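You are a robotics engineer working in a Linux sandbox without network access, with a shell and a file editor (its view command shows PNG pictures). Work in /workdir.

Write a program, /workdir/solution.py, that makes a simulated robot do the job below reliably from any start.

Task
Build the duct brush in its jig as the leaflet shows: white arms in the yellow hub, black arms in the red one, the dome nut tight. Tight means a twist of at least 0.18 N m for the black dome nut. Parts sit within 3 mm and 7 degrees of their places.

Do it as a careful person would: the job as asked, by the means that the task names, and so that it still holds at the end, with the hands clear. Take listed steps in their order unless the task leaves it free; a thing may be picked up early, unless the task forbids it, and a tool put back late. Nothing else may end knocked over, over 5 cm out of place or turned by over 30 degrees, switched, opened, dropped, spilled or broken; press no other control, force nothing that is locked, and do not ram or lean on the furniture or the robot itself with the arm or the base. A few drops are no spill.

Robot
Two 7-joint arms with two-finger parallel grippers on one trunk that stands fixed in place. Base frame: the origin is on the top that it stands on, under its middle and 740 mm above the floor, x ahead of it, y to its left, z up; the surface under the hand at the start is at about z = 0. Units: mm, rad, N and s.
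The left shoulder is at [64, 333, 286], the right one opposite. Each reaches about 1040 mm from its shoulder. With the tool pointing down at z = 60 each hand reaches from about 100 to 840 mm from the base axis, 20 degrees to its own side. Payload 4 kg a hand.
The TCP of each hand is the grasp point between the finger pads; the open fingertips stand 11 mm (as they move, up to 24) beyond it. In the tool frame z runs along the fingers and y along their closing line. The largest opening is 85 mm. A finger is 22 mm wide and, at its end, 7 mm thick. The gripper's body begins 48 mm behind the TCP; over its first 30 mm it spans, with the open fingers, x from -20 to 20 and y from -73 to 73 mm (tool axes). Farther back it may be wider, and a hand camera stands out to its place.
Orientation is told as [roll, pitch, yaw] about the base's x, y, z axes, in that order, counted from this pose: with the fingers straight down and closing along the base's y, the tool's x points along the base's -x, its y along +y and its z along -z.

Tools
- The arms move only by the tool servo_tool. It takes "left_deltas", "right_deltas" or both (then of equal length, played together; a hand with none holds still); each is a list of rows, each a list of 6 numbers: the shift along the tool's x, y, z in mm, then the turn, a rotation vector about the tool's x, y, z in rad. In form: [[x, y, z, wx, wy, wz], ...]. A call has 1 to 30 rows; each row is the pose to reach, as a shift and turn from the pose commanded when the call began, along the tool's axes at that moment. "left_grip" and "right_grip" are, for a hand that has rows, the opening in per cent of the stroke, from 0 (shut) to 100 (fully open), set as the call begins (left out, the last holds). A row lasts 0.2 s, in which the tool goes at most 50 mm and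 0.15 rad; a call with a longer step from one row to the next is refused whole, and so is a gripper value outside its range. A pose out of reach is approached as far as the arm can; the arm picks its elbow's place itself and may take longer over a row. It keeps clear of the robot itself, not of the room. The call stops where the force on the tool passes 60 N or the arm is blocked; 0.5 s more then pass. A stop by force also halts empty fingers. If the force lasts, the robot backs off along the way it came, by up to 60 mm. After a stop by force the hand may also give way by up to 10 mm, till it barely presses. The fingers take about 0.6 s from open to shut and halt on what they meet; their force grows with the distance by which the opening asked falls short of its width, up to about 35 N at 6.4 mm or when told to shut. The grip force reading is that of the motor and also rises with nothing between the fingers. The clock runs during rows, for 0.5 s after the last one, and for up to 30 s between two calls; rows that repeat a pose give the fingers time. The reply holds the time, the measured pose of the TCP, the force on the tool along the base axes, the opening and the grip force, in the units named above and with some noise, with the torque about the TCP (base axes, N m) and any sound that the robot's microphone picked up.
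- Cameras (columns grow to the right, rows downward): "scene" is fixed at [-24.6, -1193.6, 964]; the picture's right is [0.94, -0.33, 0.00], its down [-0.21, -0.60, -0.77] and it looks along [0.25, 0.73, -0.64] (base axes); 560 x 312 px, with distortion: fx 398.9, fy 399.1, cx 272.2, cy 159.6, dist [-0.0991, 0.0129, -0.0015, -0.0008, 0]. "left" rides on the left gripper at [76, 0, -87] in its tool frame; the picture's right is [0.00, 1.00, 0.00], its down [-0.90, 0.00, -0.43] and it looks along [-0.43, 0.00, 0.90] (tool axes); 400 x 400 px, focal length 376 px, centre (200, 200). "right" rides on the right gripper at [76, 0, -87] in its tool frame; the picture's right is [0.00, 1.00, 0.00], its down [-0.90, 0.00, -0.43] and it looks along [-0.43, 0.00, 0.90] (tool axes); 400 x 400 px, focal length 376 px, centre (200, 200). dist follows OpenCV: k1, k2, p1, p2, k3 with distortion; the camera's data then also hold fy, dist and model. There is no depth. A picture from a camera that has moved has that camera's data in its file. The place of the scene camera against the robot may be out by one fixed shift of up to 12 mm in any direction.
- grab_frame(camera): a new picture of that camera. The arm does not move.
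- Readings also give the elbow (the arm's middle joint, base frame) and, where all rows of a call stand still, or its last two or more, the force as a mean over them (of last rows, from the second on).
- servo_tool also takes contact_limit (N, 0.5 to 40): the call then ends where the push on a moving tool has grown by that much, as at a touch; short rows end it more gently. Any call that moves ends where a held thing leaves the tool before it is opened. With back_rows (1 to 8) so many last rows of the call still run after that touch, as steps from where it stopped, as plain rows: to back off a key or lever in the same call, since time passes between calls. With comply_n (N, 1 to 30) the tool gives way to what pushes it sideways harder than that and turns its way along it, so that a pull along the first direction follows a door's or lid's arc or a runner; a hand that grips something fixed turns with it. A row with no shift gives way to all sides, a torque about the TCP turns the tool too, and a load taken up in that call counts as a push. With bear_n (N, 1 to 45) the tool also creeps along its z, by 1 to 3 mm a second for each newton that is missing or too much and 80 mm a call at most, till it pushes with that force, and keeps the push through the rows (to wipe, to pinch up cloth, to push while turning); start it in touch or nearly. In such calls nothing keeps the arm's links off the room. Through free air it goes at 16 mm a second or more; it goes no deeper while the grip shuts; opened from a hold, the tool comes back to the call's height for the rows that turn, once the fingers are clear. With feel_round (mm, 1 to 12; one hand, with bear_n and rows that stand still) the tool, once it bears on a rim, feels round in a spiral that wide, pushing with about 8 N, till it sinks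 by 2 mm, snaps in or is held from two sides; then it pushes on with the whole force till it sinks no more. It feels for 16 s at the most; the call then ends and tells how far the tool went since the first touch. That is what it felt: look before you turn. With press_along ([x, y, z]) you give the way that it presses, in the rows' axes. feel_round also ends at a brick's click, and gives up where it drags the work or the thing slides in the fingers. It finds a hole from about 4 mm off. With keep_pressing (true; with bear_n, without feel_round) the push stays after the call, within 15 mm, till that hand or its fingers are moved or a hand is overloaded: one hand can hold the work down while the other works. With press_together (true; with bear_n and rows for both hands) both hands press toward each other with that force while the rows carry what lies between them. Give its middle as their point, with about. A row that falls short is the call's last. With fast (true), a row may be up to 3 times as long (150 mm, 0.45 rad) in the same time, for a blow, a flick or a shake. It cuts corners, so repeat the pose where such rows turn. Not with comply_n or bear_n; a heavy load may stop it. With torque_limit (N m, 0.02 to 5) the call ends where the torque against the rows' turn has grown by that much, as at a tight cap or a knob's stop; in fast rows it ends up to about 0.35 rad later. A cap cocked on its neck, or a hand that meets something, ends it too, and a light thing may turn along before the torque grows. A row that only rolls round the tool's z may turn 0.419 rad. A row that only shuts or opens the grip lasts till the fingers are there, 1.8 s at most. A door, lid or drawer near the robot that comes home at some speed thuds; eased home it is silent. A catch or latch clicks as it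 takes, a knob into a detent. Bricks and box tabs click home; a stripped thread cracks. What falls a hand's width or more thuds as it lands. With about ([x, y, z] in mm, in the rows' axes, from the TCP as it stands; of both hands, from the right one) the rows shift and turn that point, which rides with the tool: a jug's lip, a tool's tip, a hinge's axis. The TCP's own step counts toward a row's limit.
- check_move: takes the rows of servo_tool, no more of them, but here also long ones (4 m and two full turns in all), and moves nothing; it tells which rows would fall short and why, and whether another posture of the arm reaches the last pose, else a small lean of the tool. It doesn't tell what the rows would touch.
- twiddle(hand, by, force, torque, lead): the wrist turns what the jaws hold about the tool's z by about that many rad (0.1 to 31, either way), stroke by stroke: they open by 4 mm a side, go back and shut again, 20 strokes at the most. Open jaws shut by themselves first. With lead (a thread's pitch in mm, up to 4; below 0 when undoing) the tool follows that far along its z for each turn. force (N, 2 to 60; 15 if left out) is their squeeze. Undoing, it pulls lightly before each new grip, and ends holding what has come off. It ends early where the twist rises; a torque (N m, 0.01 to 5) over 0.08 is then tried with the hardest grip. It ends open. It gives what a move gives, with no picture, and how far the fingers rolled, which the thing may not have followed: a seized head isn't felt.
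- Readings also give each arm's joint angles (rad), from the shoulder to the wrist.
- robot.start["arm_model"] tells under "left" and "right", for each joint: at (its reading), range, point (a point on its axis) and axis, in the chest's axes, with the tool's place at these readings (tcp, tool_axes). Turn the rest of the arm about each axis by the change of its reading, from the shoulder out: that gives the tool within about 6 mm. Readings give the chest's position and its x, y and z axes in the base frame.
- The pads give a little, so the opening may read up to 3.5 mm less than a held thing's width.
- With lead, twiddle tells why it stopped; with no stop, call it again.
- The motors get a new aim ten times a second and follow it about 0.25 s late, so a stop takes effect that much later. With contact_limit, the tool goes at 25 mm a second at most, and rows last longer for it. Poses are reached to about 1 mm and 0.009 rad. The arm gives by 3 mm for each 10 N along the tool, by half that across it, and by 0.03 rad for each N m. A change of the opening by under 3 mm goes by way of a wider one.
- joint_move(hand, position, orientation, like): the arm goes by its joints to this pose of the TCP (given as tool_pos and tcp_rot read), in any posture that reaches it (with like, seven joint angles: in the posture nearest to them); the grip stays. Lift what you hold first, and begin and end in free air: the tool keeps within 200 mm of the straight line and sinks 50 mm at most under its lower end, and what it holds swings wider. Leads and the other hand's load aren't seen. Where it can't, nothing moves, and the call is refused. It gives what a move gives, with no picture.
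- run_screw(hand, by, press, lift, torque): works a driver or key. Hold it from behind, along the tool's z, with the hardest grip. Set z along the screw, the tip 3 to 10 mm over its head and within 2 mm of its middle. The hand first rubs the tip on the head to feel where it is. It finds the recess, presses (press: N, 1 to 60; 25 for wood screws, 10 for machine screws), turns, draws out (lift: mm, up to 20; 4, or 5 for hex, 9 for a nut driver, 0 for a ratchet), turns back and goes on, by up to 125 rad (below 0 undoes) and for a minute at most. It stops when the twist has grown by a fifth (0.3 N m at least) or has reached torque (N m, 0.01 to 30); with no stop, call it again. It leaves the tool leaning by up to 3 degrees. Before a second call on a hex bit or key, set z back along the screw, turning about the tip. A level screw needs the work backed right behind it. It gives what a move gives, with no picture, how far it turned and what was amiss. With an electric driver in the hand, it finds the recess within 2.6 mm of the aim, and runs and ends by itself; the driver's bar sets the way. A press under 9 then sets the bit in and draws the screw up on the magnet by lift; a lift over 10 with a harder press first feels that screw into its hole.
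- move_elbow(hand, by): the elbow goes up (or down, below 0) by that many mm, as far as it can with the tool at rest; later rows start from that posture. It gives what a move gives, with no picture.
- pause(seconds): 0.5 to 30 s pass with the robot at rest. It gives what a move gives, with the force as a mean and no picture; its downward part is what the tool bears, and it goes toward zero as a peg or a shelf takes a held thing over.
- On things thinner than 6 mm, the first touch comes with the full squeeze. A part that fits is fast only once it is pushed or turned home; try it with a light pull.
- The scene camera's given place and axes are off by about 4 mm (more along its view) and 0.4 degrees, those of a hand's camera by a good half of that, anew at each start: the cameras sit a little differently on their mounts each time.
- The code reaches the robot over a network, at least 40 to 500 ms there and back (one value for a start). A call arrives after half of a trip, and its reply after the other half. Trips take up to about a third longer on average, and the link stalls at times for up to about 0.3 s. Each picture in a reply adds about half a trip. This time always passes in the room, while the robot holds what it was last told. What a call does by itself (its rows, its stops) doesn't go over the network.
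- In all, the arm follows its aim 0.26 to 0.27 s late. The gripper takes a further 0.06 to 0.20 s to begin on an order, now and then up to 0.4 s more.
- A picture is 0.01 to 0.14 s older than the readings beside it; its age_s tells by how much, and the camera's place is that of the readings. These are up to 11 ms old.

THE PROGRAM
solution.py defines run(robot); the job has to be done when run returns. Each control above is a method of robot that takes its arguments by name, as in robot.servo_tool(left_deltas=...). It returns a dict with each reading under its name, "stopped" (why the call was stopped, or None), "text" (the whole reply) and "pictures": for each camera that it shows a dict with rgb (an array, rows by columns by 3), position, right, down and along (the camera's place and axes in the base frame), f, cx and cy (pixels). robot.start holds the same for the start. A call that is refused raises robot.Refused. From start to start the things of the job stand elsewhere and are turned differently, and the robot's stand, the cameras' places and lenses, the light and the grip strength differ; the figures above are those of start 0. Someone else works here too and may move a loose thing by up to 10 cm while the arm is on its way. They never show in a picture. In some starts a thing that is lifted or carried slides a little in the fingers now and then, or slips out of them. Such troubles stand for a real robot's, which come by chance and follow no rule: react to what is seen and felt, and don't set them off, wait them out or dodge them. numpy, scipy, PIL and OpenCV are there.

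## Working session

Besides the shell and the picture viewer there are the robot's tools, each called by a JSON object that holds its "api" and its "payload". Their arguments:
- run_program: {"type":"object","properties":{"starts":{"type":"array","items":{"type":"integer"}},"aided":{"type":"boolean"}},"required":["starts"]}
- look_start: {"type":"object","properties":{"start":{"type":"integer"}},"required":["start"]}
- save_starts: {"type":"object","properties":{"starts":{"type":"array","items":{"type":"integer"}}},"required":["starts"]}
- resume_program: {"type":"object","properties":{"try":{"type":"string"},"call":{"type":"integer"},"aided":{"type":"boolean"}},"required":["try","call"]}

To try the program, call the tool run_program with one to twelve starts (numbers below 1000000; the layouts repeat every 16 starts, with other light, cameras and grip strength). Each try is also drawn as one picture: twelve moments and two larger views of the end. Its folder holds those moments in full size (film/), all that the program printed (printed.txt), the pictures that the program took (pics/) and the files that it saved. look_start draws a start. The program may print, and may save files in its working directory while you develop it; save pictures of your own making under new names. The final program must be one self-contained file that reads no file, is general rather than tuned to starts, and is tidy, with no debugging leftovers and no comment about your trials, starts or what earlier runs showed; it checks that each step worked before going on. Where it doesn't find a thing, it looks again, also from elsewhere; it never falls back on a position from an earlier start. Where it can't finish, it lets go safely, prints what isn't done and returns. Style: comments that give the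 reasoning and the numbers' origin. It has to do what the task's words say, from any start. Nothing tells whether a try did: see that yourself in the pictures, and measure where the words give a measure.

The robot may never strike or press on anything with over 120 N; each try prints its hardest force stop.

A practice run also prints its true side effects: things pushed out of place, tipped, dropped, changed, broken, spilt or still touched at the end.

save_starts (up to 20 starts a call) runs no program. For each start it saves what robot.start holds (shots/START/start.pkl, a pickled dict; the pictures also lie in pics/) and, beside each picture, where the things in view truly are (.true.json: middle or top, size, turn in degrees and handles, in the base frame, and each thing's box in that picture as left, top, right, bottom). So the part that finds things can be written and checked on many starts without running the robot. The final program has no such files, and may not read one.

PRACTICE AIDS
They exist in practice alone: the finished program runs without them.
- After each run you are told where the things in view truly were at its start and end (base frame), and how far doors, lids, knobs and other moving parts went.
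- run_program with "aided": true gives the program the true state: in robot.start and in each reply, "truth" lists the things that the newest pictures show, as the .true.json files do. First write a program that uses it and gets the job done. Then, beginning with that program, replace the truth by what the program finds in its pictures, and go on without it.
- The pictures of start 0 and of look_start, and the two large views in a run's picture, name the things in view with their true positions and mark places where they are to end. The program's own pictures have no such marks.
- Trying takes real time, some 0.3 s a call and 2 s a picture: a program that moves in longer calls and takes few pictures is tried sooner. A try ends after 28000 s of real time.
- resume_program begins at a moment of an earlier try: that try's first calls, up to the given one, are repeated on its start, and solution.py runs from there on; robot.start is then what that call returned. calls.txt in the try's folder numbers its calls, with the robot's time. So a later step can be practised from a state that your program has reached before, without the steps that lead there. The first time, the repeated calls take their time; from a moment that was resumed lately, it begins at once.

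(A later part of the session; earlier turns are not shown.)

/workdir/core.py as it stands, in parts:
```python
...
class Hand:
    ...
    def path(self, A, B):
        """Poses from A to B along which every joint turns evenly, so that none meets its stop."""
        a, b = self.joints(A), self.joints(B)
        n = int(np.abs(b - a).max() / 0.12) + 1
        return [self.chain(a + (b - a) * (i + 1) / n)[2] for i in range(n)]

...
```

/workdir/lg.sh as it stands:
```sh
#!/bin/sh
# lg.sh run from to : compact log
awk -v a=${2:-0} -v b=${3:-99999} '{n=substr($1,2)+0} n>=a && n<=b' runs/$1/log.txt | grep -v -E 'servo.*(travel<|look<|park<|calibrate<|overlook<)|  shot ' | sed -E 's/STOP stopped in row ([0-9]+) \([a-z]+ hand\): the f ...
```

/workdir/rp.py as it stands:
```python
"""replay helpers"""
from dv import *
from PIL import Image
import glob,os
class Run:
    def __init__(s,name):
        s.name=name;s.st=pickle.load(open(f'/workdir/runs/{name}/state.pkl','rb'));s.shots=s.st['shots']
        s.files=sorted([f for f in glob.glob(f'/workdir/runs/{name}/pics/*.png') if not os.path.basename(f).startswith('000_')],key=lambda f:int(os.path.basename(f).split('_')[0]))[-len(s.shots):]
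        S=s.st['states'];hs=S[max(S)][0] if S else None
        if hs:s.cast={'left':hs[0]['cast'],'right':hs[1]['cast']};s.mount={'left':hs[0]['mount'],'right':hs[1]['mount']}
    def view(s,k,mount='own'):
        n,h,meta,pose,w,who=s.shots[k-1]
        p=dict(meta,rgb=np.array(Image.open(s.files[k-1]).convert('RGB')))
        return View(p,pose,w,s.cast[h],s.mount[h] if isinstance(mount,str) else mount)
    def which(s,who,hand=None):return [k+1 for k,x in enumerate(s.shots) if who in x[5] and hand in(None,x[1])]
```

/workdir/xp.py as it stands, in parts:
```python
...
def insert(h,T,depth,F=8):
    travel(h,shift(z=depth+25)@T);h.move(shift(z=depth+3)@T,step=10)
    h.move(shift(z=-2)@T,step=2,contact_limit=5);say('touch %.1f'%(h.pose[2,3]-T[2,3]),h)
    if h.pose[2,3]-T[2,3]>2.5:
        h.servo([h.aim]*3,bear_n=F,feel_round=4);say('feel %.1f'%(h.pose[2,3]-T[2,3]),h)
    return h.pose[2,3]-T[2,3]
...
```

{"api": "run_program", "payload": {"starts": [4,10,15,12,1,7,18,29], "aided": true}}

```text
start 4: the program ran to its end; ended at 3517 s after 1374 calls; force stops 0; side effects: none; picture: runs/020_start4/film.png
truly, at the start (base frame, mm): round jig middle [396.0, -178.0, 21.0], turned -88.0 degrees; hexagon arbor middle [538.0, 317.0, 11.0], turned 153.0 degrees; yellow hub middle [312.0, 110.0, 23.0], turned -175.0 degrees; white brush arm middle [344.0, 318.0, 15.0], turned 126.0 degrees; white brush arm middle [188.0, 93.0, 17.0], turned -180.0 degrees; white brush arm middle [127.0, 12.0, 15.0], turned -160.0 degrees; white brush arm middle [411.0, 145.0, 24.0], turned 94.0 degrees; white brush arm middle [566.0, 127.0, 16.0], turned -15.0 degrees; white brush arm middle [218.0, -56.0, 15.0], turned -82.0 degrees; red hub middle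 [303.0, -559.0, 23.0], turned -72.0 degrees; black brush arm middle [300.0, -385.0, 24.0], turned -90.0 degrees; black brush arm middle [344.0, -385.0, 24.0], turned -90.0 degrees; black brush arm middle [187.0, -398.0, 15.0], turned -120.0 degrees; black brush arm middle [334.0, -286.0, 15.0], turned 15.0 degrees; black brush arm middle [442.0, -328.0, 24.0], turned 76.0 degrees; grey cover disc middle [426.0, -513.0, 18.0], turned -90.0 degrees
truly, at the end (base frame, mm): round jig middle [375.0, -179.0, 21.0], turned -87.0 degrees; hexagon arbor middle [375.0, -179.0, 77.0], turned -150.0 degrees; yellow hub middle [375.0, -179.0, 61.0], turned 151.0 degrees; white brush arm middle [310.0, -219.0, 66.0], turned -148.0 degrees; white brush arm middle [309.0, -142.0, 66.0], turned 151.0 degrees; white brush arm middle [441.0, -217.0, 66.0], turned -30.0 degrees; white brush arm middle [376.0, -255.0, 66.0], turned -89.0 degrees; white brush arm middle [374.0, -104.0, 66.0], turned 91.0 degrees; white brush arm middle [440.0, -141.0, 66.0], turned 31.0 degrees; red hub middle [375.0, -179.0, 90.0], turned -32.0 degrees; black brush arm middle [451.0, -182.0, 94.0], turned -2.0 degrees; black brush arm middle [335.0, -243.0, 94.0], turned -122.0 degrees; black brush arm middle [299.0, -176.0, 94.0], turned 177.0 degrees; black brush arm middle [339.0, -113.0, 94.0], turned 118.0 degrees; black brush arm middle [411.0, -246.0, 94.0], turned -62.0 degrees; black brush arm middle [415.0, -115.0, 94.0], turned 58.0 degrees
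A step did not work: the white arm has slipped out of the fingers.
A step did not work: the white arm does not sit in the fingers as it should.
A step did not work: the white arm has slipped out of the fingers.
A step did not work: the white arm has slipped out of the fingers.
A step did not work: the white arm has slipped out of the fingers.
A step did not work: the red hub has slipped out of the fingers.
A step did not work: the black arm met nothing at its place.
A step did not work: the black arm has slipped out of the fingers.
A step did not work: the cover disc has slipped out of the fingers.
The brush is built and its nut is tight.
time 3516 calls 1374 shots 342 cpu 237 elbow-wall 88

start 10: the program ran to its end; ended at 2563 s after 1213 calls; force stops 0; side effects: none; picture: runs/020_start10/film.png
truly, at the start (base frame, mm): round jig middle [397.0, 39.0, 21.0], turned -85.0 degrees; hexagon arbor middle [387.0, 378.0, 67.0], turned -161.0 degrees; yellow hub middle [216.0, 419.0, 22.0], turned 109.0 degrees; white brush arm middle [210.0, -10.0, 15.0], turned -107.0 degrees; white brush arm middle [256.0, 131.0, 15.0], turned -37.0 degrees; white brush arm middle [419.0, 176.0, 15.0], turned -13.0 degrees; white brush arm middle [185.0, 234.0, 15.0], turned 61.0 degrees; white brush arm middle [489.0, 259.0, 20.0], turned -164.0 degrees; white brush arm middle [359.0, 492.0, 15.0], turned 180.0 degrees; red hub middle [262.0, -358.0, 23.0], turned -108.0 degrees; black brush arm middle [256.0, -216.0, 24.0], turned 80.0 degrees; black brush arm middle [344.0, -185.0, 24.0], turned -90.0 degrees; black brush arm middle [388.0, -185.0, 24.0], turned -90.0 degrees; black brush arm middle [432.0, -185.0, 24.0], turned -90.0 degrees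; black brush arm middle [476.0, -185.0, 24.0], turned -90.0 degrees; grey cover disc middle [423.0, -377.0, 16.0], turned -114.0 degrees
truly, at the end (base frame, mm): round jig middle [380.0, 39.0, 21.0], turned -84.0 degrees; yellow hub middle [380.0, 39.0, 61.0], turned 94.0 degrees; white brush arm middle [375.0, 115.0, 66.0], turned 94.0 degrees; white brush arm middle [448.0, 6.0, 66.0], turned -27.0 degrees; white brush arm middle [312.0, 73.0, 66.0], turned 154.0 degrees; white brush arm middle [386.0, -36.0, 66.0], turned -86.0 degrees; red hub middle [380.0, 39.0, 90.0], turned -88.0 degrees; black brush arm middle [420.0, -25.0, 94.0], turned -58.0 degrees; black brush arm middle [457.0, 42.0, 94.0], turned 2.0 degrees; black brush arm middle [305.0, 38.0, 94.0], turned -180.0 degrees; black brush arm middle [340.0, 104.0, 94.0], turned 122.0 degrees; black brush arm middle [461.0, -320.0, 25.0], turned -89.0 degrees; grey cover disc middle [423.0, -377.0, 16.0], turned -114.0 degrees
A step did not work: the arbor has slipped out of the fingers.
A step did not work: the red hub has slipped out of the fingers.
A step did not work: the black arm has slipped out of the fingers.
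A step did not work: the left hand was stopped: stopped in row 8 (left hand): the held thing left the tool; the commanded pose is now the measured one.
A step did not work: the black arm has slipped out of the fingers.
A step did not work: the black arm is not where it was.
A step did not work: the fingers shut to 0 mm on the black arm.
A step did not work: the black arm has slipped out of the fingers.
A step did not work: the fingers shut to 0 mm on the black arm.
A step did not work: the black arm is not where it was.
A step did not work: the black arm is not where it was.
A step did not work: the black arm is not where it was.
A step did not work: the black arm is not where it was.
A step did not work: the black arm is not where it was.
A step did not work: the black arm is not where it was.
A step did not work: the black arm is not where it was.
A step did not work: the black arm is not where it was.
A step did not work: the black arm is not where it was.
A step did not work: the black arm is not where it was.
A step did not work: the black arm is not where it was.
A step did not work: the black arm is not where it was.
Not done, as 12 tries did not get past this: black arm, cover disc, dome nut
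time 2563 calls 1213 shots 375 cpu 173 elbow-wall 179

start 15: the program ran to its end; ended at 534 s after 217 calls; force stops 0; side effects: none; picture: runs/020_start15/film.png
truly, at the start (base frame, mm): round jig middle [409.0, -122.0, 21.0], turned 109.0 degrees; hexagon arbor middle [370.0, 291.0, 58.0], turned 68.0 degrees; yellow hub middle [193.0, 133.0, 20.0], turned -176.0 degrees; white brush arm middle [184.0, 44.0, 17.0], turned 174.0 degrees; white brush arm middle [478.0, 312.0, 15.0], turned 95.0 degrees; white brush arm middle [255.0, -189.0, 15.0], turned 50.0 degrees; white brush arm middle [515.0, 125.0, 17.0], turned 117.0 degrees; white brush arm middle [432.0, 90.0, 24.0], turned 117.0 degrees; white brush arm middle [225.0, -75.0, 15.0], turned 112.0 degrees; red hub middle [284.0, -513.0, 23.0], turned -90.0 degrees; black brush arm middle [280.0, -279.0, 15.0], turned -156.0 degrees; black brush arm middle [270.0, -390.0, 24.0], turned 46.0 degrees; black brush arm middle [149.0, -520.0, 15.0], turned -164.0 degrees; black brush arm middle [386.0, -362.0, 24.0], turned 90.0 degrees; black brush arm middle [432.0, -385.0, 24.0], turned -90.0 degrees; black brush arm middle [445.0, -274.0, 15.0], turned -167.0 degrees
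truly, at the end (base frame, mm): round jig middle [381.0, -120.0, 21.0], turned 110.0 degrees; hexagon arbor middle [321.0, 80.0, 21.0], turned -53.0 degrees; yellow hub middle [193.0, 133.0, 20.0], turned -176.0 degrees; white brush arm middle [184.0, 44.0, 17.0], turned 174.0 degrees; white brush arm middle [478.0, 312.0, 15.0], turned 95.0 degrees; white brush arm middle [255.0, -189.0, 15.0], turned 50.0 degrees; white brush arm middle [515.0, 125.0, 17.0], turned 117.0 degrees; white brush arm middle [432.0, 90.0, 24.0], turned 117.0 degrees; white brush arm middle [225.0, -75.0, 15.0], turned 112.0 degrees; red hub middle [284.0, -513.0, 23.0], turned -90.0 degrees; black brush arm middle [280.0, -279.0, 15.0], turned -156.0 degrees; black brush arm middle [270.0, -390.0, 24.0], turned 46.0 degrees; black brush arm middle [149.0, -520.0, 15.0], turned -164.0 degrees; black brush arm middle [386.0, -362.0, 24.0], turned 90.0 degrees; black brush arm middle [432.0, -385.0, 24.0], turned -90.0 degrees; black brush arm middle [578.0, 61.0, 15.0], turned -150.0 degrees
A step did not work: the arbor has slipped out of the fingers.
A step did not work: no hand can get at the arbor.
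A step did not work: no hand can get at the arbor.
A step did not work: no hand can get at the arbor.
A step did not work: no hand can get at the arbor.
A step did not work: no hand can get at the arbor.
A step did not work: no hand can get at the arbor.
A step did not work: no hand can get at the arbor.
A step did not work: no hand can get at the arbor.
A step did not work: no hand can get at the arbor.
A step did not work: no hand can get at the arbor.
A step did not work: no hand can get at the arbor.
Not done, as 12 tries did not get past this: arbor, yellow hub, white arm, white arm, white arm, white arm, white arm, white arm, red hub, black arm, black arm, black arm, black arm, black arm, black arm, cover disc, dome nut
time 534 calls 217 shots 78 cpu 48 elbow-wall 92

start 12: the program ran to its end; ended at 3088 s after 1085 calls; force stops 0; side effects: none; picture: runs/020_start12/film.png
truly, at the start (base frame, mm): round jig middle [356.0, -160.0, 21.0], turned -90.0 degrees; hexagon arbor middle [142.0, 24.0, 58.0], turned -60.0 degrees; yellow hub middle [463.0, 258.0, 21.0], turned -169.0 degrees; white brush arm middle [298.0, 56.0, 24.0], turned -150.0 degrees; white brush arm middle [557.0, 131.0, 15.0], turned 44.0 degrees; white brush arm middle [213.0, -71.0, 15.0], turned -122.0 degrees; white brush arm middle [171.0, 182.0, 16.0], turned -165.0 degrees; white brush arm middle [277.0, 314.0, 15.0], turned 115.0 degrees; white brush arm middle [424.0, 105.0, 24.0], turned -7.0 degrees; red hub middle [206.0, -513.0, 21.0], turned 162.0 degrees; black brush arm middle [317.0, -390.0, 24.0], turned 100.0 degrees; black brush arm middle [241.0, -269.0, 15.0], turned -21.0 degrees; black brush arm middle [388.0, -385.0, 24.0], turned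 -90.0 degrees; black brush arm middle [483.0, -151.0, 15.0], turned -84.0 degrees; black brush arm middle [276.0, -634.0, 15.0], turned -141.0 degrees; grey cover disc middle [426.0, -587.0, 15.0], turned 55.0 degrees
truly, at the end (base frame, mm): round jig middle [356.0, -160.0, 21.0], turned -90.0 degrees; yellow hub middle [356.0, -160.0, 61.0], turned 91.0 degrees; white brush arm middle [423.0, -197.0, 66.0], turned -29.0 degrees; white brush arm middle [354.0, -84.0, 66.0], turned 92.0 degrees; white brush arm middle [421.0, -121.0, 66.0], turned 31.0 degrees; white brush arm middle [358.0, -236.0, 66.0], turned -87.0 degrees; white brush arm middle [292.0, -200.0, 66.0], turned -148.0 degrees; white brush arm middle [290.0, -123.0, 66.0], turned 151.0 degrees; red hub middle [356.0, -160.0, 90.0], turned -153.0 degrees; black brush arm middle [314.0, -224.0, 94.0], turned -123.0 degrees; black brush arm middle [322.0, -93.0, 94.0], turned 117.0 degrees; black brush arm middle [432.0, -165.0, 94.0], turned -3.0 degrees; black brush arm middle [390.0, -228.0, 94.0], turned -63.0 degrees; black brush arm middle [280.0, -156.0, 94.0], turned 177.0 degrees; black brush arm middle [398.0, -97.0, 94.0], turned 57.0 degrees; grey cover disc middle [356.0, -162.0, 112.0], turned 69.0 degrees
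A step did not work: the yellow hub has slipped out of the fingers.
A step did not work: the white arm has slipped out of the fingers.
A step did not work: the black arm has slipped out of the fingers.
A step did not work: the right hand was stopped: stopped in row 22 (right hand): the held thing left the tool; the commanded pose is now the measured one.
A step did not work: the black arm no longer lies under the hand.
A step did not work: the black arm no longer lies under the hand.
A step did not work: the black arm does not lie free.
A step did not work: the black arm has slipped out of the fingers.
A step did not work: the black arm has slipped out of the fingers.
A step did not work: the black arm is not where it was.
A step did not work: the left hand was stopped: the arm fell short.
A step did not work: the cover disc has slipped out of the fingers.
A step did not work: the right hand was stopped: stopped in row 4 (right hand): the held thing left the tool; the commanded pose is now the measured one.
The brush is built and its nut is tight.
time 3088 calls 1085 shots 295 cpu 192 elbow-wall 54

start 1: the program ran to its end; ended at 3334 s after 1260 calls; force stops 0; side effects: none; picture: runs/020_start1/film.png
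truly, at the start (base frame, mm): round jig middle [355.0, 24.0, 21.0], turned -60.0 degrees; hexagon arbor middle [596.0, 284.0, 58.0], turned 51.0 degrees; yellow hub middle [284.0, 393.0, 23.0], turned -90.0 degrees; white brush arm middle [471.0, 291.0, 24.0], turned -11.0 degrees; white brush arm middle [173.0, 341.0, 15.0], turned -130.0 degrees; white brush arm middle [164.0, 210.0, 15.0], turned 92.0 degrees; white brush arm middle [544.0, 394.0, 17.0], turned -11.0 degrees; white brush arm middle [396.0, 370.0, 24.0], turned -12.0 degrees; white brush arm middle [266.0, 166.0, 16.0], turned 177.0 degrees; red hub middle [284.0, -313.0, 23.0], turned -90.0 degrees; black brush arm middle [256.0, -185.0, 24.0], turned -90.0 degrees; black brush arm middle [203.0, -2.0, 15.0], turned -89.0 degrees; black brush arm middle [344.0, -185.0, 24.0], turned -90.0 degrees; black brush arm middle [161.0, -176.0, 15.0], turned -150.0 degrees; black brush arm middle [432.0, -185.0, 24.0], turned -90.0 degrees; black brush arm middle [479.0, -219.0, 24.0], turned -101.0 degrees
truly, at the end (base frame, mm): round jig middle [355.0, 24.0, 21.0], turned -60.0 degrees; yellow hub middle [355.0, 24.0, 61.0], turned -116.0 degrees; white brush arm middle [313.0, 87.0, 66.0], turned 124.0 degrees; white brush arm middle [321.0, -44.0, 66.0], turned -116.0 degrees; white brush arm middle [431.0, 27.0, 66.0], turned 2.0 degrees; white brush arm middle [279.0, 19.0, 66.0], turned -176.0 degrees; white brush arm middle [397.0, -39.0, 66.0], turned -56.0 degrees; white brush arm middle [389.0, 91.0, 66.0], turned 63.0 degrees; red hub middle [355.0, 24.0, 90.0], turned -59.0 degrees; black brush arm middle [421.0, -13.0, 94.0], turned -29.0 degrees; black brush arm middle [354.0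, 99.0, 94.0], turned 91.0 degrees; black brush arm middle [420.0, 62.0, 94.0], turned 31.0 degrees; black brush arm middle [289.0, -14.0, 94.0], turned -151.0 degrees; black brush arm middle [289.0, 60.0, 94.0], turned 151.0 degrees; black brush arm middle [356.0, -52.0, 94.0], turned -89.0 degrees; grey cover disc middle [357.0, 23.0, 112.0], turned -176.0 degrees
A step did not work: the arbor has slipped out of the fingers.
A step did not work: the arbor is not where it was.
A step did not work: the arbor is not where it was.
A step did not work: the arbor is not where it was.
A step did not work: the arbor is not where it was.
A step did not work: the arbor is not where it was.
A step did not work: the arbor is not where it was.
A step did not work: the white arm has slipped out of the fingers.
A step did not work: the white arm has slipped out of the fingers.
A step did not work: the white arm has slipped out of the fingers.
A step did not work: the black arm has slipped out of the fingers.
The brush is built and its nut is tight.
time 3334 calls 1260 shots 381 cpu 214 elbow-wall 77

start 7: the program ran to its end; ended at 2773 s after 1166 calls; force stops 0; side effects: none; picture: runs/020_start7/film.png
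truly, at the start (base frame, mm): round jig middle [407.0, 24.0, 21.0], turned 140.0 degrees; hexagon arbor middle [428.0, 155.0, 67.0], turned -133.0 degrees; yellow hub middle [318.0, 419.0, 20.0], turned -27.0 degrees; white brush arm middle [180.0, 347.0, 15.0], turned 129.0 degrees; white brush arm middle [239.0, 115.0, 15.0], turned -159.0 degrees; white brush arm middle [315.0, 260.0, 24.0], turned -134.0 degrees; white brush arm middle [491.0, 433.0, 17.0], turned 80.0 degrees; white brush arm middle [156.0, 203.0, 15.0], turned 160.0 degrees; white brush arm middle [527.0, 246.0, 17.0], turned -177.0 degrees; red hub middle [198.0, -424.0, 20.0], turned -137.0 degrees; black brush arm middle [353.0, -222.0, 24.0], turned -7.0 degrees; black brush arm middle [227.0, -13.0, 15.0], turned -95.0 degrees; black brush arm middle [311.0, -142.0, 16.0], turned -24.0 degrees; black brush arm middle [202.0, -183.0, 16.0], turned -96.0 degrees; black brush arm middle [476.0, -235.0, 24.0], turned -90.0 degrees; grey cover disc middle [413.0, -417.0, 17.0], turned -71.0 degrees
truly, at the end (base frame, mm): round jig middle [381.0, 25.0, 21.0], turned 143.0 degrees; hexagon arbor middle [381.0, 25.0, 77.0], turned -160.0 degrees; yellow hub middle [381.0, 25.0, 61.0], turned -101.0 degrees; white brush arm middle [368.0, -50.0, 66.0], turned -100.0 degrees; white brush arm middle [438.0, -25.0, 66.0], turned -41.0 degrees; white brush arm middle [453.0, 49.0, 66.0], turned 19.0 degrees; white brush arm middle [309.0, 2.0, 66.0], turned -163.0 degrees; white brush arm middle [325.0, 75.0, 66.0], turned 139.0 degrees; white brush arm middle [396.0, 99.0, 66.0], turned 79.0 degrees; red hub middle [381.0, 25.0, 90.0], turned -42.0 degrees; black brush arm middle [358.0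, 97.0, 94.0], turned 108.0 degrees; black brush arm middle [331.0, -31.0, 94.0], turned -132.0 degrees; black brush arm middle [432.0, 81.0, 94.0], turned 48.0 degrees; black brush arm middle [456.0, 9.0, 94.0], turned -12.0 degrees; black brush arm middle [405.0, -47.0, 94.0], turned -72.0 degrees; black brush arm middle [307.0, 41.0, 94.0], turned 168.0 degrees
A step did not work: the yellow hub has slipped out of the fingers.
A step did not work: the white arm no longer lies under the hand.
A step did not work: the red hub has slipped out of the fingers.
A step did not work: the black arm has slipped out of the fingers.
A step did not work: the black arm has slipped out of the fingers.
A step did not work: the black arm has slipped out of the fingers.
A step did not work: the fingers shut to 0 mm on the black arm.
A step did not work: the black arm has slipped out of the fingers.
A step did not work: the left hand has no clear way up.
A step did not work: the left hand has no clear way up.
A step did not work: the left hand has no clear way up.
A step did not work: the left hand has no clear way up.
A step did not work: the left hand has no clear way up.
A step did not work: the left hand has no clear way up.
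A step did not work: the left hand has no clear way up.
A step did not work: the left hand has no clear way up.
A step did not work: the left hand has no clear way up.
A step did not work: the left hand has no clear way up.
A step did not work: the left hand has no clear way up.
A step did not work: the left hand has no clear way up.
Not done, as 12 tries did not get past this: dome nut
The left hand stays where it is: the left hand has no clear way up.
time 2773 calls 1166 shots 287 cpu 222 elbow-wall 149

start 18: the program ran to its end; ended at 12826 s after 6321 calls; force stops 0; side effects: none; picture: runs/020_start18/film.png
truly, at the start (base frame, mm): round jig middle [261.0, -118.0, 21.0], turned 98.0 degrees; hexagon arbor middle [579.0, 320.0, 58.0], turned -56.0 degrees; yellow hub middle [236.0, 38.0, 14.0], turned 94.0 degrees; white brush arm middle [263.0, 153.0, 24.0], turned 46.0 degrees; white brush arm middle [288.0, 283.0, 24.0], turned 145.0 degrees; white brush arm middle [441.0, -149.0, 15.0], turned 105.0 degrees; white brush arm middle [429.0, 70.0, 15.0], turned 22.0 degrees; white brush arm middle [401.0, 190.0, 24.0], turned 42.0 degrees; white brush arm middle [569.0, 160.0, 15.0], turned -49.0 degrees; red hub middle [238.0, -415.0, 23.0], turned -178.0 degrees; black brush arm middle [256.0, -285.0, 24.0], turned -90.0 degrees; black brush arm middle [300.0, -285.0, 24.0], turned -90.0 degrees; black brush arm middle [188.0, -272.0, 15.0], turned -88.0 degrees; black brush arm middle [370.0, -256.0, 24.0], turned -82.0 degrees; black brush arm middle [422.0, -29.0, 15.0], turned 72.0 degrees; black brush arm middle [476.0, -285.0, 24.0], turned -90.0 degrees
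truly, at the end (base frame, mm): round jig middle [261.0, -118.0, 21.0], turned 98.0 degrees; hexagon arbor middle [261.0, -118.0, 77.0], turned -20.0 degrees; yellow hub middle [261.0, -118.0, 61.0], turned 102.0 degrees; white brush arm middle [245.0, -44.0, 66.0], turned 102.0 degrees; white brush arm middle [205.0, -169.0, 66.0], turned -138.0 degrees; white brush arm middle [277.0, -192.0, 66.0], turned -78.0 degrees; white brush arm middle [189.0, -95.0, 66.0], turned 162.0 degrees; white brush arm middle [333.0, -141.0, 66.0], turned -17.0 degrees; white brush arm middle [317.0, -67.0, 66.0], turned 42.0 degrees; red hub middle [261.0, -118.0, 90.0], turned -80.0 degrees; black brush arm middle [399.0, 179.0, 24.0], turned -149.0 degrees; black brush arm middle [336.0, -105.0, 94.0], turned 9.0 degrees; black brush arm middle [440.0, -401.0, 24.0], turned -120.0 degrees; black brush arm middle [186.0, -131.0, 94.0], turned -170.0 degrees; black brush arm middle [562.0, 180.0, 15.0], turned -90.0 degrees; black brush arm middle [235.0, -189.0, 94.0], turned -109.0 degrees
the white arm has slipped out of the fingers.
A step did not work: the red hub has slipped out of the fingers.
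A step did not work: the black arm has slipped out of the fingers.
A step did not work: the black arm no longer lies under the hand.
A step did not work: the black arm has slipped out of the fingers.
A step did not work: the black arm has slipped out of the fingers.
A step did not work: the black arm is not where it was.
A step did not work: the dome nut has slipped out of the fingers.
A step did not work: the dome nut is not where it was.
A step did not work: no hand can get at the dome nut.
A step did not work: no hand can get at the dome nut.
A step did not work: no hand can get at the dome nut.
A step did not work: no hand can get at the dome nut.
A step did not work: the work is not where it was.
A step did not work: the work is not where it was.
A step did not work: no hand can get at the dome nut.
A step did not work: no hand can get at the dome nut.
A step did not work: no hand can get at the dome nut.
A step did not work: no hand can get at the dome nut.
A step did not work: no hand can get at the dome nut.
A step did not work: no hand can get at the dome nut.
A step did not work: the work is not where it was.
A step did not work: no hand can get at the dome nut.
A step did not work: no hand can get at the dome nut.
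A step did not work: no hand can get at the dome nut.
A step did not work: no hand can get at the dome nut.
A step did not work: no hand can get at the dome nut.
A step did not work: the right hand was stopped: the arm fell short.
A step did not work: the right hand was stopped: the arm fell short.
A step did not work: the right hand was stopped: the arm fell short.
A step did not work: the right hand was stopped: the arm fell short.
A step did not work: the right hand was stopped: the arm fell short.
A step did not work: the right hand was stopped: the arm fell short.
A step did not work: the right hand was stopped: the arm fell short.
A step did not work: the right hand was stopped: the arm fell short.
A step did not work: the right hand was stopped: the arm fell short.
A step did not work: the right hand was stopped: the arm fell short.
A step did not work: the right hand was stopped: the arm fell short.
A step did not work: the right hand was stopped: the arm fell short.
Not done, as 12 tries did not get past this: black arm, black arm, black arm, cover disc, dome nut
time 12826 calls 6321 shots 1412 cpu 893 elbow-wall 86

start 29: the program ran to its end; ended at 886 s after 342 calls; force stops 0; side effects: none; picture: runs/020_start29/film.png
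truly, at the start (base frame, mm): round jig middle [329.0, -201.0, 21.0], turned 50.0 degrees; hexagon arbor middle [500.0, 66.0, 67.0], turned 175.0 degrees; yellow hub middle [337.0, 274.0, 20.0], turned 147.0 degrees; white brush arm middle [196.0, 143.0, 15.0], turned -77.0 degrees; white brush arm middle [144.0, -11.0, 15.0], turned -178.0 degrees; white brush arm middle [502.0, 289.0, 17.0], turned 79.0 degrees; white brush arm middle [493.0, 164.0, 24.0], turned -67.0 degrees; white brush arm middle [458.0, -91.0, 15.0], turned -82.0 degrees; white brush arm middle [577.0, 110.0, 15.0], turned 59.0 degrees; red hub middle [289.0, -563.0, 23.0], turned -8.0 degrees; black brush arm middle [256.0, -385.0, 24.0], turned -90.0 degrees; black brush arm middle [300.0, -385.0, 24.0], turned -90.0 degrees; black brush arm middle [192.0, -499.0, 15.0], turned -107.0 degrees; black brush arm middle [195.0, -286.0, 15.0], turned 92.0 degrees; black brush arm middle [364.0, -370.0, 24.0], turned 124.0 degrees; black brush arm middle [475.0, -373.0, 24.0], turned 117.0 degrees
truly, at the end (base frame, mm): round jig middle [329.0, -201.0, 21.0], turned 50.0 degrees; hexagon arbor middle [430.0, 28.0, 22.0], turned -42.0 degrees; yellow hub middle [337.0, 274.0, 20.0], turned 147.0 degrees; white brush arm middle [196.0, 143.0, 15.0], turned -77.0 degrees; white brush arm middle [144.0, -11.0, 15.0], turned -178.0 degrees; white brush arm middle [502.0, 289.0, 17.0], turned 79.0 degrees; white brush arm middle [493.0, 164.0, 24.0], turned -67.0 degrees; white brush arm middle [361.0, 100.0, 24.0], turned 0.0 degrees; white brush arm middle [577.0, 110.0, 15.0], turned 59.0 degrees; red hub middle [289.0, -563.0, 23.0], turned -8.0 degrees; black brush arm middle [256.0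, -385.0, 24.0], turned -90.0 degrees; black brush arm middle [300.0, -385.0, 24.0], turned -90.0 degrees; black brush arm middle [192.0, -499.0, 15.0], turned -107.0 degrees; black brush arm middle [195.0, -286.0, 15.0], turned 92.0 degrees; black brush arm middle [364.0, -370.0, 24.0], turned 124.0 degrees; black brush arm middle [459.0, -458.0, 24.0], turned 90.0 degrees
A step did not work: the arbor has slipped out of the fingers.
A step did not work: the arbor is not where it was.
A step did not work: the arbor no longer lies under the hand.
A step did not work: the arbor sticks 10 mm above its place.
A step did not work: no hand can get at the arbor.
A step did not work: no hand can get at the arbor.
A step did not work: no hand can get at the arbor.
A step did not work: no hand can get at the arbor.
A step did not work: no hand can get at the arbor.
A step did not work: no hand can get at the arbor.
A step did not work: no hand can get at the arbor.
A step did not work: no hand can get at the arbor.
Not done, as 12 tries did not get past this: arbor, yellow hub, white arm, white arm, white arm, white arm, white arm, white arm, red hub, black arm, black arm, black arm, black arm, black arm, black arm, cover disc, dome nut
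time 886 calls 342 shots 97 cpu 60 elbow-wall 76
```

```bash
cd /workdir; for k in 15 29 1; do echo "== $k"; grep -E "ASTRAY|TROUBLE|UNBUILD|FORCED|SET ASIDE|HAND OVER|measure arbor|search \{'arbor" runs/020_start$k/log.txt | cut -c1-200 | head -24; done
```

```text
== 15
[99 230] SET ASIDE black [ 446.1 -274.4   15.2] yaw -167.2 lean 0.0 sup 0.00
[114 268]   search {'arbor': 1} ['arbor[369. 290.]0.91']
[114 268]   measure arbor [370.9 290.1  57.5] yaw 8.0 lean 0.0 sup 0.85 moved [ 1.9 -0.4 -0. ]  | TRUE yaw 68.0 tilt 0 d [ 0.9 -0.9 -0.5]
[122 286] FORCED DROP arbor 1 [353.3 -96.2 164.6] [  5.9 129.9]
[122 286] TROUBLE the arbor has slipped out of the fingers still_held<add<build
[127 299]   search {'arbor': 1} ['arbor[363. -22.]0.67']
[131 308]   search {'arbor': 1} ['arbor[358. -53.]0.68']
[135 319]   measure arbor [359.4 -52.6  23.6] yaw -7.3 lean 83.7 sup 0.38 moved [ 1.  -0.1  3.1]  | TRUE yaw -12.0 tilt 82 d [0.4 4.4 0.6]
[156 373]   ASTRAY arbor 6 views [352.2 -96.4  57.5] arbor [358.6 -57.6  23.6] yaw 163.6 lean 81.9 sup 0.63 | NEAR [359.0, -57.0, 23.0] yaw -12.0 tilt 82
[156 373] SET ASIDE arbor [358.6 -57.6  23.6] yaw 163.6 lean 81.9 sup 0.00
[169 407]   search {'arbor': 1} ['arbor[313.  76.]0.84']
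[169 407]   measure arbor [313.5  76.3  19.4] yaw -60.0 lean 98.2 sup 0.31 moved [ 0.4  0.3 -1.1]  | TRUE yaw -53.0 tilt 98 d [-7.5 -3.7 -1.6]
[173 418]   search {'arbor': 1} ['arbor[313.  76.]0.89']
[173 418]   measure arbor [307.6  82.4   9.5] yaw -58.4 lean 96.1 sup 0.42 moved [ -5.    6.4 -11. ]  | TRUE yaw -53.0 tilt 98 d [-13.4   2.4 -11.5]
[173 418] TROUBLE no hand can get at the arbor rescue<add<build
[180 439]   search {'arbor': 1} ['arbor[317.  76.]0.95']
[180 439]   measure arbor [318.1  80.8  15.6] yaw -59.4 lean 96.9 sup 0.48 moved [ 0.6  4.4 -4.9]  | TRUE yaw -53.0 tilt 98 d [-2.9  0.8 -5.4]
[180 439] SET ASIDE arbor [318.1  80.8  15.6] yaw -59.4 lean 96.9 sup 0.00
[180 439] TROUBLE no hand can get at the arbor set_aside<fetch<add
[184 449]   search {'arbor': 1} ['arbor[318.  76.]0.93']
[184 449]   measure arbor [316.3  81.4  13.5] yaw -59.1 lean 96.7 sup 0.48 moved [-1.2  5.1 -7. ]  | TRUE yaw -53.0 tilt 98 d [-4.7  1.4 -7.5]
[184 449] TROUBLE no hand can get at the arbor rescue<add<build
[188 458]   search {'arbor': 1} ['arbor[317.  77.]0.94']
[188 458]   measure arbor [316.5  81.6  13.6] yaw -58.9 lean 96.5 sup 0.45 moved [-0.7  4.6 -6.9]  | TRUE yaw -53.0 tilt 98 d [-4.5  1.6 -7.4]
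== 29
[89 201] SET ASIDE white [459.5 -89.5  15.1] yaw -82.2 lean 0.0 sup 0.00
[109 257] SET ASIDE black [ 439.1 -423.2   23.7] yaw 121.4 lean 0.0 sup 0.00
[123 289]   search {'arbor': 1} ['arbor[496.  62.]0.67']
[123 289]   measure arbor [500.9  66.   66.1] yaw -4.0 lean 0.0 sup 0.90 moved [ 4.9  4.  -0.4]  | TRUE yaw 175.0 tilt 0 d [ 0.9 -0.  -0.9]
[131 307] FORCED DROP arbor 1 [ 293.3 -214.   164.1] [58.7 78.5]
[131 307] TROUBLE the arbor has slipped out of the fingers still_held<add<build
[141 327]   search {'arbor': 1} ['arbor[373. -86.]0.70']
[146 339]   measure arbor [378.1 -86.2   8.9] yaw 137.4 lean 96.5 sup 0.15 moved [ 5.6 -0.  -2.6]  | TRUE yaw 139.0 tilt 98 d [-3.9  2.8 -3.1]
[167 387]   ASTRAY arbor 5 views [ 293.5 -215.6   57.5] arbor [382.  -89.   10.9] yaw -32.2 lean 98.4 sup 0.69 | NEAR [382.0, -89.0, 12.0] yaw 139.0 tilt 98
[183 430]   ASTRAY arbor 5 views [382.  -89.   10.9] arbor [ 373.2 -101.5   14. ] yaw -33.0 lean 97.3 sup 0.37 | NEAR [382.0, -89.0, 12.0] yaw 139.0 tilt 98
[183 430] TROUBLE the arbor is not where it was locate<rescue<add
[219 510]   search {'arbor': 1} ['arbor[380. -82.]0.80']
[219 510]   measure arbor [381.9 -88.9  11.8] yaw 143.8 lean 98.5 sup 0.48 moved [ 2.3 -6.6  0.3]  | TRUE yaw 139.0 tilt 98 d [-0.1  0.1 -0.2]
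[221 516] TROUBLE the arbor no longer lies under the hand reach_for<pick<take
[226 528]   search {'arbor': 1} ['arbor[379. -83.]0.81']
[226 528]   measure arbor [381.8 -89.2  11.5] yaw 144.0 lean 98.2 sup 0.53 moved [ 2.5 -6.7  0. ]  | TRUE yaw 139.0 tilt 98 d [-0.2 -0.2 -0.5]
[280 696] TROUBLE the arbor sticks 10 mm above its place seat<add<build
[290 721]   search {'arbor': 1} ['arbor[429.  31.]0.89']
[294 729]   search {'arbor': 1} ['arbor[432.  33.]0.94']
[294 729]   measure arbor [427.8  32.5  16.2] yaw 138.8 lean 95.7 sup 0.46 moved [-3.8 -0.7 -4.3]  | TRUE yaw -43.0 tilt 96 d [-1.2  4.5 -5.8]
[294 729] SET ASIDE arbor [427.8  32.5  16.2] yaw 138.8 lean 95.7 sup 0.00
[294 729] TROUBLE no hand can get at the arbor set_aside<fetch<add
[298 742]   search {'arbor': 1} ['arbor[432.  34.]0.94']
[298 742]   measure arbor [428.   32.9  15.4] yaw 138.7 lean 96.0 sup 0.48 moved [-3.8 -0.8 -5.1]  | TRUE yaw -43.0 tilt 96 d [-1.   4.9 -6.6]
== 1
[79 193]   search {'arbor': 1} ['arbor[597. 284.]0.93']
[79 193]   measure arbor [596.8 283.1  57. ] yaw -8.0 lean 0.0 sup 0.85 moved [-0.2 -0.9 -0.5]  | TRUE yaw 51.0 tilt 0 d [ 0.8 -0.9 -1. ]
[88 219] FORCED DROP arbor 1 [323.5  41.5 164.5] [60.4 53.2]
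[88 219] TROUBLE the arbor has slipped out of the fingers still_held<add<build
[93 229]   search {'arbor': 1} ['arbor[368. 100.]0.75']
[97 241]   measure arbor [364.7  97.7  13.6] yaw -36.7 lean 93.8 sup 0.27 moved [-2.9 -2.3  2.1]  | TRUE yaw -22.0 tilt 79 d [-3.3  0.7 -8.4]
[114 275]   ASTRAY arbor 6 views [324.2  40.9  57.5] arbor [367.8  95.2  22.3] yaw -36.8 lean 79.6 sup 0.69 | NEAR [368.0, 97.0, 22.0] yaw -22.0 tilt 79
[114 275] SET ASIDE arbor [367.8  95.2  22.3] yaw -36.8 lean 79.6 sup 0.00
[129 316]   search {'arbor': 1} ['arbor[583. 279.]0.62']
[134 330]   search {'arbor': 1} ['arbor[561. 236.]0.81']
[139 350]   search {'arbor': 1} ['arbor[538. 374.]0.70']
[143 359]   search {'arbor': 1} ['arbor[444. 281.]0.46']
[156 398]   ASTRAY arbor 5 views [560.8 241.4  59.2] arbor [557.2 238.5  30.1] yaw 7.7 lean 29.6 sup 0.22 | NEAR [561.0, 241.0, 58.0] yaw 2.0 tilt 0
[156 398] TROUBLE the arbor is not where it was locate<rescue<add
[189 474]   search {'arbor': 1} ['arbor[582. 280.]0.58']
[194 488]   search {'arbor': 1} ['arbor[560. 236.]0.80']
[199 509]   search {'arbor': 1} ['arbor[537. 374.]0.71']
[203 518]   search {'arbor': 1} []
[205 523]   search {'arbor': 1} ['arbor[562. 241.]0.82']
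[218 564]   ASTRAY arbor 5 views [562.  240.   57.5] arbor [570.  235.4  31.1] yaw 19.0 lean 9.1 sup 0.28 | NEAR [561.0, 241.0, 58.0] yaw 2.0 tilt 0
[218 564] TROUBLE the arbor is not where it was locate<fetch<add
[250 637]   search {'arbor': 1} ['arbor[581. 280.]0.60']
[255 651]   search {'arbor': 1} ['arbor[560. 235.]0.81']
[260 672]   search {'arbor': 1} ['arbor[539. 374.]0.70']
```

```bash
cd /workdir && cat > v/shots.py <<'E'
import sys;sys.path.insert(0,'/workdir')
from rp import *
# shots.py RUN:call,call ...  : the shots at these call numbers (nearest at or before)
ims=[]
for a in sys.argv[1:]:
    name,cs=a.split(':');R=Run(name)
    for c in cs.split(','):
        k=max(i for i,s in enumerate(R.shots) if s[0]<=int(c))
        im=cv2.imread(R.files[k]);cv2.putText(im,f'{name[4:]} {R.shots[k][0]} #{k+1}',(3,14),0,0.45,(0,255,255),1);ims.append(im)
while len(ims)%4: ims.append(ims[0]*0)
cv2.imwrite('v/o.png',np.vstack([np.hstack(ims[j:j+4]) for j in range(0,len(ims),4)]))
E
grep -E "shot" runs/020_start15/log.txt | awk '{n=substr($1,2)+0} n>=165 && n<=181 {print $1}' | tr '\n' ' '; grep -E "shot" runs/020_start29/log.txt | awk '{n=substr($1,2)+0} n>=215 && n<=295 {print $1,$NF}' | tr '\n' ' ';  grep -E "shot" runs/020_start1/log.txt | awk '{n=substr($1,2)+0} n>=125 && n<=140 {print $1}' | tr '\n' ' '; W=170 ./lg.sh 020_start29 226 282 | grep -v -E "drive|check"
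```

```text
[167 [169 [171 [173 [178 [180 [217 look<locate<fetch [219 look<locate<fetch [221 reach_for<pick<take [224 look<locate<fetch [226 look<locate<fetch [228 reach_for<pick<take [234 line_up<add<build [288 look<locate<fetch [290 look<locate<fetch [292 look<locate<fetch [294 look<locate<fetch [127 [129 [132 [134 [137 [139 [226 528] search {'arbor': 1} ['arbor[379. -83.]0.81']
[226 528] measure arbor [381.8 -89.2 11.5] yaw 144.0 lean 98.2 sup 0.53 moved [ 2.5 -6.7 0. ] | TRUE yaw 139.0 tilt 98 d [-0.2 -0.2 -0.5]
[228 534] fit reach_for<pick arbor [382.1 -88.3 11.5] yaw 143.6 lean 98.1 sup 0.46 moved [ 0.3 0.9 -0. ] | TRUE yaw 139.0 tilt 98 d [ 0.1 0.7 -0.5]
[228 534] close_on left arbor cost 2.3 slack 0.24 tilt 52
[229 538] servo l 14 [385.8 -84.8 26. ] F [ 0.1 -0.8 0.4] w 30.1 {'contact_limit': 5} close_on<reach_for<pick
[230 539] servo l 1 [385.8 -84.5 26. ] F [-1. -0.1 0.3] w 13.5 {'left_grip': 0.0} grip<close_on<reach_for
[231 541] servo l 4 [385.5 -83.4 50.3] F [ 0. -0.2 -1.3] w 13.5 pick
[234 549] fit follow<line_up jig [ 328.4 -200.8 21. ] yaw -10.3 lean 0.0 sup 0.67 moved [-0.2 1.1 -0. ] | TRUE yaw 50.0 tilt 0 d [-0.6 0.2 0. ]
[235 552] servo l 6 [ 329.3 -191.4 114.6] F [ 0. 1.3 -1.5] w 13.5 line_up
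[236 553] servo l 9 [ 330. -192. 104.6] F [ 0.3 -0.2 -0.8] w 13.5 {'contact_limit': 6} TOUCH seat
[237 571] servo l 3 [ 328.1 -195.6 101.8] F [ 0.6 -0.9 3.6] w 12.2 {'bear_n': 8, 'feel_round': 4} press<seat
[238 572] servo l 1 [ 327.7 -195.8 101.8] F [0.9 0.4 2.4] w 12.2 seat
[239 573] servo l 6 [ 327.2 -195.6 101.6] F [-0.3 -0.3 0.3] w 12.2 {'contact_limit': 6} TOUCH seat
[240 574] servo l 4 [ 325.7 -196.2 101.4] F [ 1.1 -1.1 4.2] w 12.2 {'bear_n': 8} press<twist<seat
[241 576] servo l 4 [ 325.9 -196.7 101.3] F [ 0.5 -0.7 7.1] w 12.2 {'bear_n': 8} press<twist<seat
[242 578] servo l 4 [ 326.4 -197.1 101.2] F [-1.7 -0.8 6.2] w 12.2 {'bear_n': 8} press<twist<seat
[243 579] servo l 4 [ 326.7 -197.1 101.1] F [ 1.4 -2.5 6. ] w 12.2 {'bear_n': 8} press<twist<seat
[244 581] servo l 4 [ 326.4 -197. 101. ] F [ 1.7 -1.8 5.9] w 12.2 {'bear_n': 8} press<twist<seat
[245 582] servo l 4 [ 326.3 -196.8 101. ] F [ 1.6 -2.5 5.6] w 12.2 {'bear_n': 8} press<twist<seat
[246 584] servo l 4 [ 325.9 -197.1 101. ] F [ 3.3 -1.7 5.5] w 12.2 {'bear_n': 8} press<twist<seat
[247 585] servo l 4 [ 325.5 -196.8 100.9] F [ 1. -1.2 8.5] w 12.2 {'bear_n': 8} press<twist<seat
[248 587] servo l 4 [ 325.4 -197.3 100.9] F [ 0.5 -2.7 8. ] w 12.2 {'bear_n': 8} press<twist<seat
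[249 588] servo l 4 [ 325.4 -197.3 100.8] F [-1.8 -1.9 6.7] w 12.2 {'bear_n': 8} press<twist<seat
[250 590] servo l 4 [ 326.3 -197.5 100.8] F [-1.2 -0.6 7.2] w 12.2 {'bear_n': 8} press<twist<seat
[251 592] servo l 4 [ 328.1 -197.6 100.6] F [-0.6 -0.3 6.9] w 12.2 {'bear_n': 8} press<twist<seat
[252 593] servo l 4 [ 328.6 -197.4 100.6] F [ 2.2 -1.6 6.1] w 12.2 {'bear_n': 8} press<twist<seat
[253 595] servo l 4 [ 328.6 -197.1 100.6] F [ 2. -3.2 5.7] w 12.2 {'bear_n': 8} press<twist<seat
[254 596] servo l 4 [ 328.3 -196.8 100.5] F [ 4.2 -2.6 5.8] w 12.2 {'bear_n': 8} press<twist<seat
[255 598] servo l 4 [ 326.3 -196.7 100.9] F [ 3. -1. 6.5] w 12.2 {'bear_n': 8} press<twist<seat
[256 599] servo l 4 [ 325.8 -196.9 100.8] F [ 2.7 -2.3 4.9] w 12.2 {'bear_n': 8} press<twist<seat
[257 601] servo l 4 [ 324.4 -197.5 100.8] F [ 3. -2.5 6.3] w 12.2 {'bear_n': 8} press<twist<seat
[258 602] servo l 4 [ 324. -197.4 100.9] F [ 2.8 -0.6 7.5] w 12.2 {'bear_n': 8} press<twist<seat
[259 604] servo l 4 [ 323.3 -197.1 100.9] F [ 1.9 -1.5 7.4] w 12.2 {'bear_n': 8} press<twist<seat
[260 606] servo l 4 [ 323.1 -197.3 100.9] F [ 0.8 -2.2 5.6] w 12.2 {'bear_n': 8} press<twist<seat
[261 607] servo l 4 [ 323.4 -197.5 100.8] F [-0.5 -2.7 5.5] w 12.2 {'bear_n': 8} press<twist<seat
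[262 609] servo l 4 [ 324.3 -197.5 100.9] F [-1.5 -1.4 6.4] w 12.2 {'bear_n': 8} press<twist<seat
[263 610] servo l 4 [ 325.1 -197.5 100.8] F [-1.3 -2. 7.6] w 12.2 {'bear_n': 8} press<twist<seat
[264 612] servo l 4 [ 326.2 -197.5 100.8] F [-1.6 -1.7 7. ] w 12.2 {'bear_n': 8} press<twist<seat
[265 613] servo l 4 [ 327.8 -198. 100.4] F [-2. -0.6 6. ] w 12.2 {'bear_n': 8} press<twist<seat
[266 615] servo l 4 [ 329. -198.5 100.3] F [-1. -1.7 4.9] w 12.2 {'bear_n': 8} press<twist<seat
[267 616] servo l 4 [ 329.3 -199.2 100.1] F [-0.1 -0.9 7.4] w 12.2 {'bear_n': 8} press<twist<seat
[268 617] servo l 1 [ 329.9 -199.5 99.4] F [-0.8 -2.8 4. ] w 12.2 seat
[269 619] servo l 6 [ 330.6 -198.8 100. ] F [-0.4 -0.8 -0.1] w 12.2 {'contact_limit': 6} TOUCH seat
[270 636] servo l 3 [ 337.3 -199.4 97.7] F [-8.8 6.5 9.9] w 13.2 {'bear_n': 8, 'feel_round': 6} press<seat
[271 637] servo l 1 [ 337.4 -199.5 97.8] F [-8. 6.4 8.1] w 13.2 seat
[272 638] servo l 5 [ 337.2 -199.6 97.5] F [-1.5 1.5 0.8] w 12.0 {'contact_limit': 6} TOUCH seat
[273 656] servo l 3 [ 337.5 -195.8 95. ] F [-2.1 0.2 3. ] w 12.0 {'bear_n': 8, 'feel_round': 7} press<seat
[274 657] servo l 1 [ 337.2 -195.5 94.9] F [-3. -0.1 2.1] w 12.0 seat
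[275 658] servo l 5 [ 337.1 -195.4 94.7] F [-1.8 -1.3 0.5] w 12.0 {'contact_limit': 6} TOUCH seat
[276 675] servo l 3 [ 339.4 -190.6 94.3] F [ 1.5 -7.3 5.4] w 12.0 {'bear_n': 8, 'feel_round': 8} press<seat
[277 676] servo l 1 [ 339.5 -190.4 94.3] F [ 2. -7.1 4.5] w 12.0 seat
[278 678] servo l 4 [ 339.7 -190.5 94.1] F [-1.4 -1.7 0.4] w 12.0 {'contact_limit': 6} TOUCH seat
[279 695] servo l 3 [ 343.7 -185.3 92.5] F [ 1. -3.3 4.3] w 12.0 {'bear_n': 8, 'feel_round': 9} press<seat
[280 696] servo l 1 [ 343.5 -185.3 92.6] F [ 1.8 -4.8 2.3] w 12.0 seat
[280 696] TROUBLE the arbor sticks 10 mm above its place seat
[282 702] servo l 9 [404.1 -30.4 54.3] F [-0.7 -0.3 0.7] w 12.0 {'contact_limit': 4} TOUCH put_down<recover
```

```bash
cd /workdir && python v/shots.py 020_start15:167,169,178,180 020_start29:224,226,228,234 020_start1:127,129,132,134; W=170 ./lg.sh 020_start29 232 234
```

```text
[234 549] fit check_hold<line_up arbor [ 338.4 -145.9 136. ] yaw -10.4 lean 10.1 sup 0.67 moved [ 0.9 5.2 -1.8] | TRUE yaw 24.0 tilt 0 d [ 0.4 5.1 -1. ]
[234 549] fit follow<line_up jig [ 328.4 -200.8 21. ] yaw -10.3 lean 0.0 sup 0.67 moved [-0.2 1.1 -0. ] | TRUE yaw 50.0 tilt 0 d [-0.6 0.2 0. ]
```

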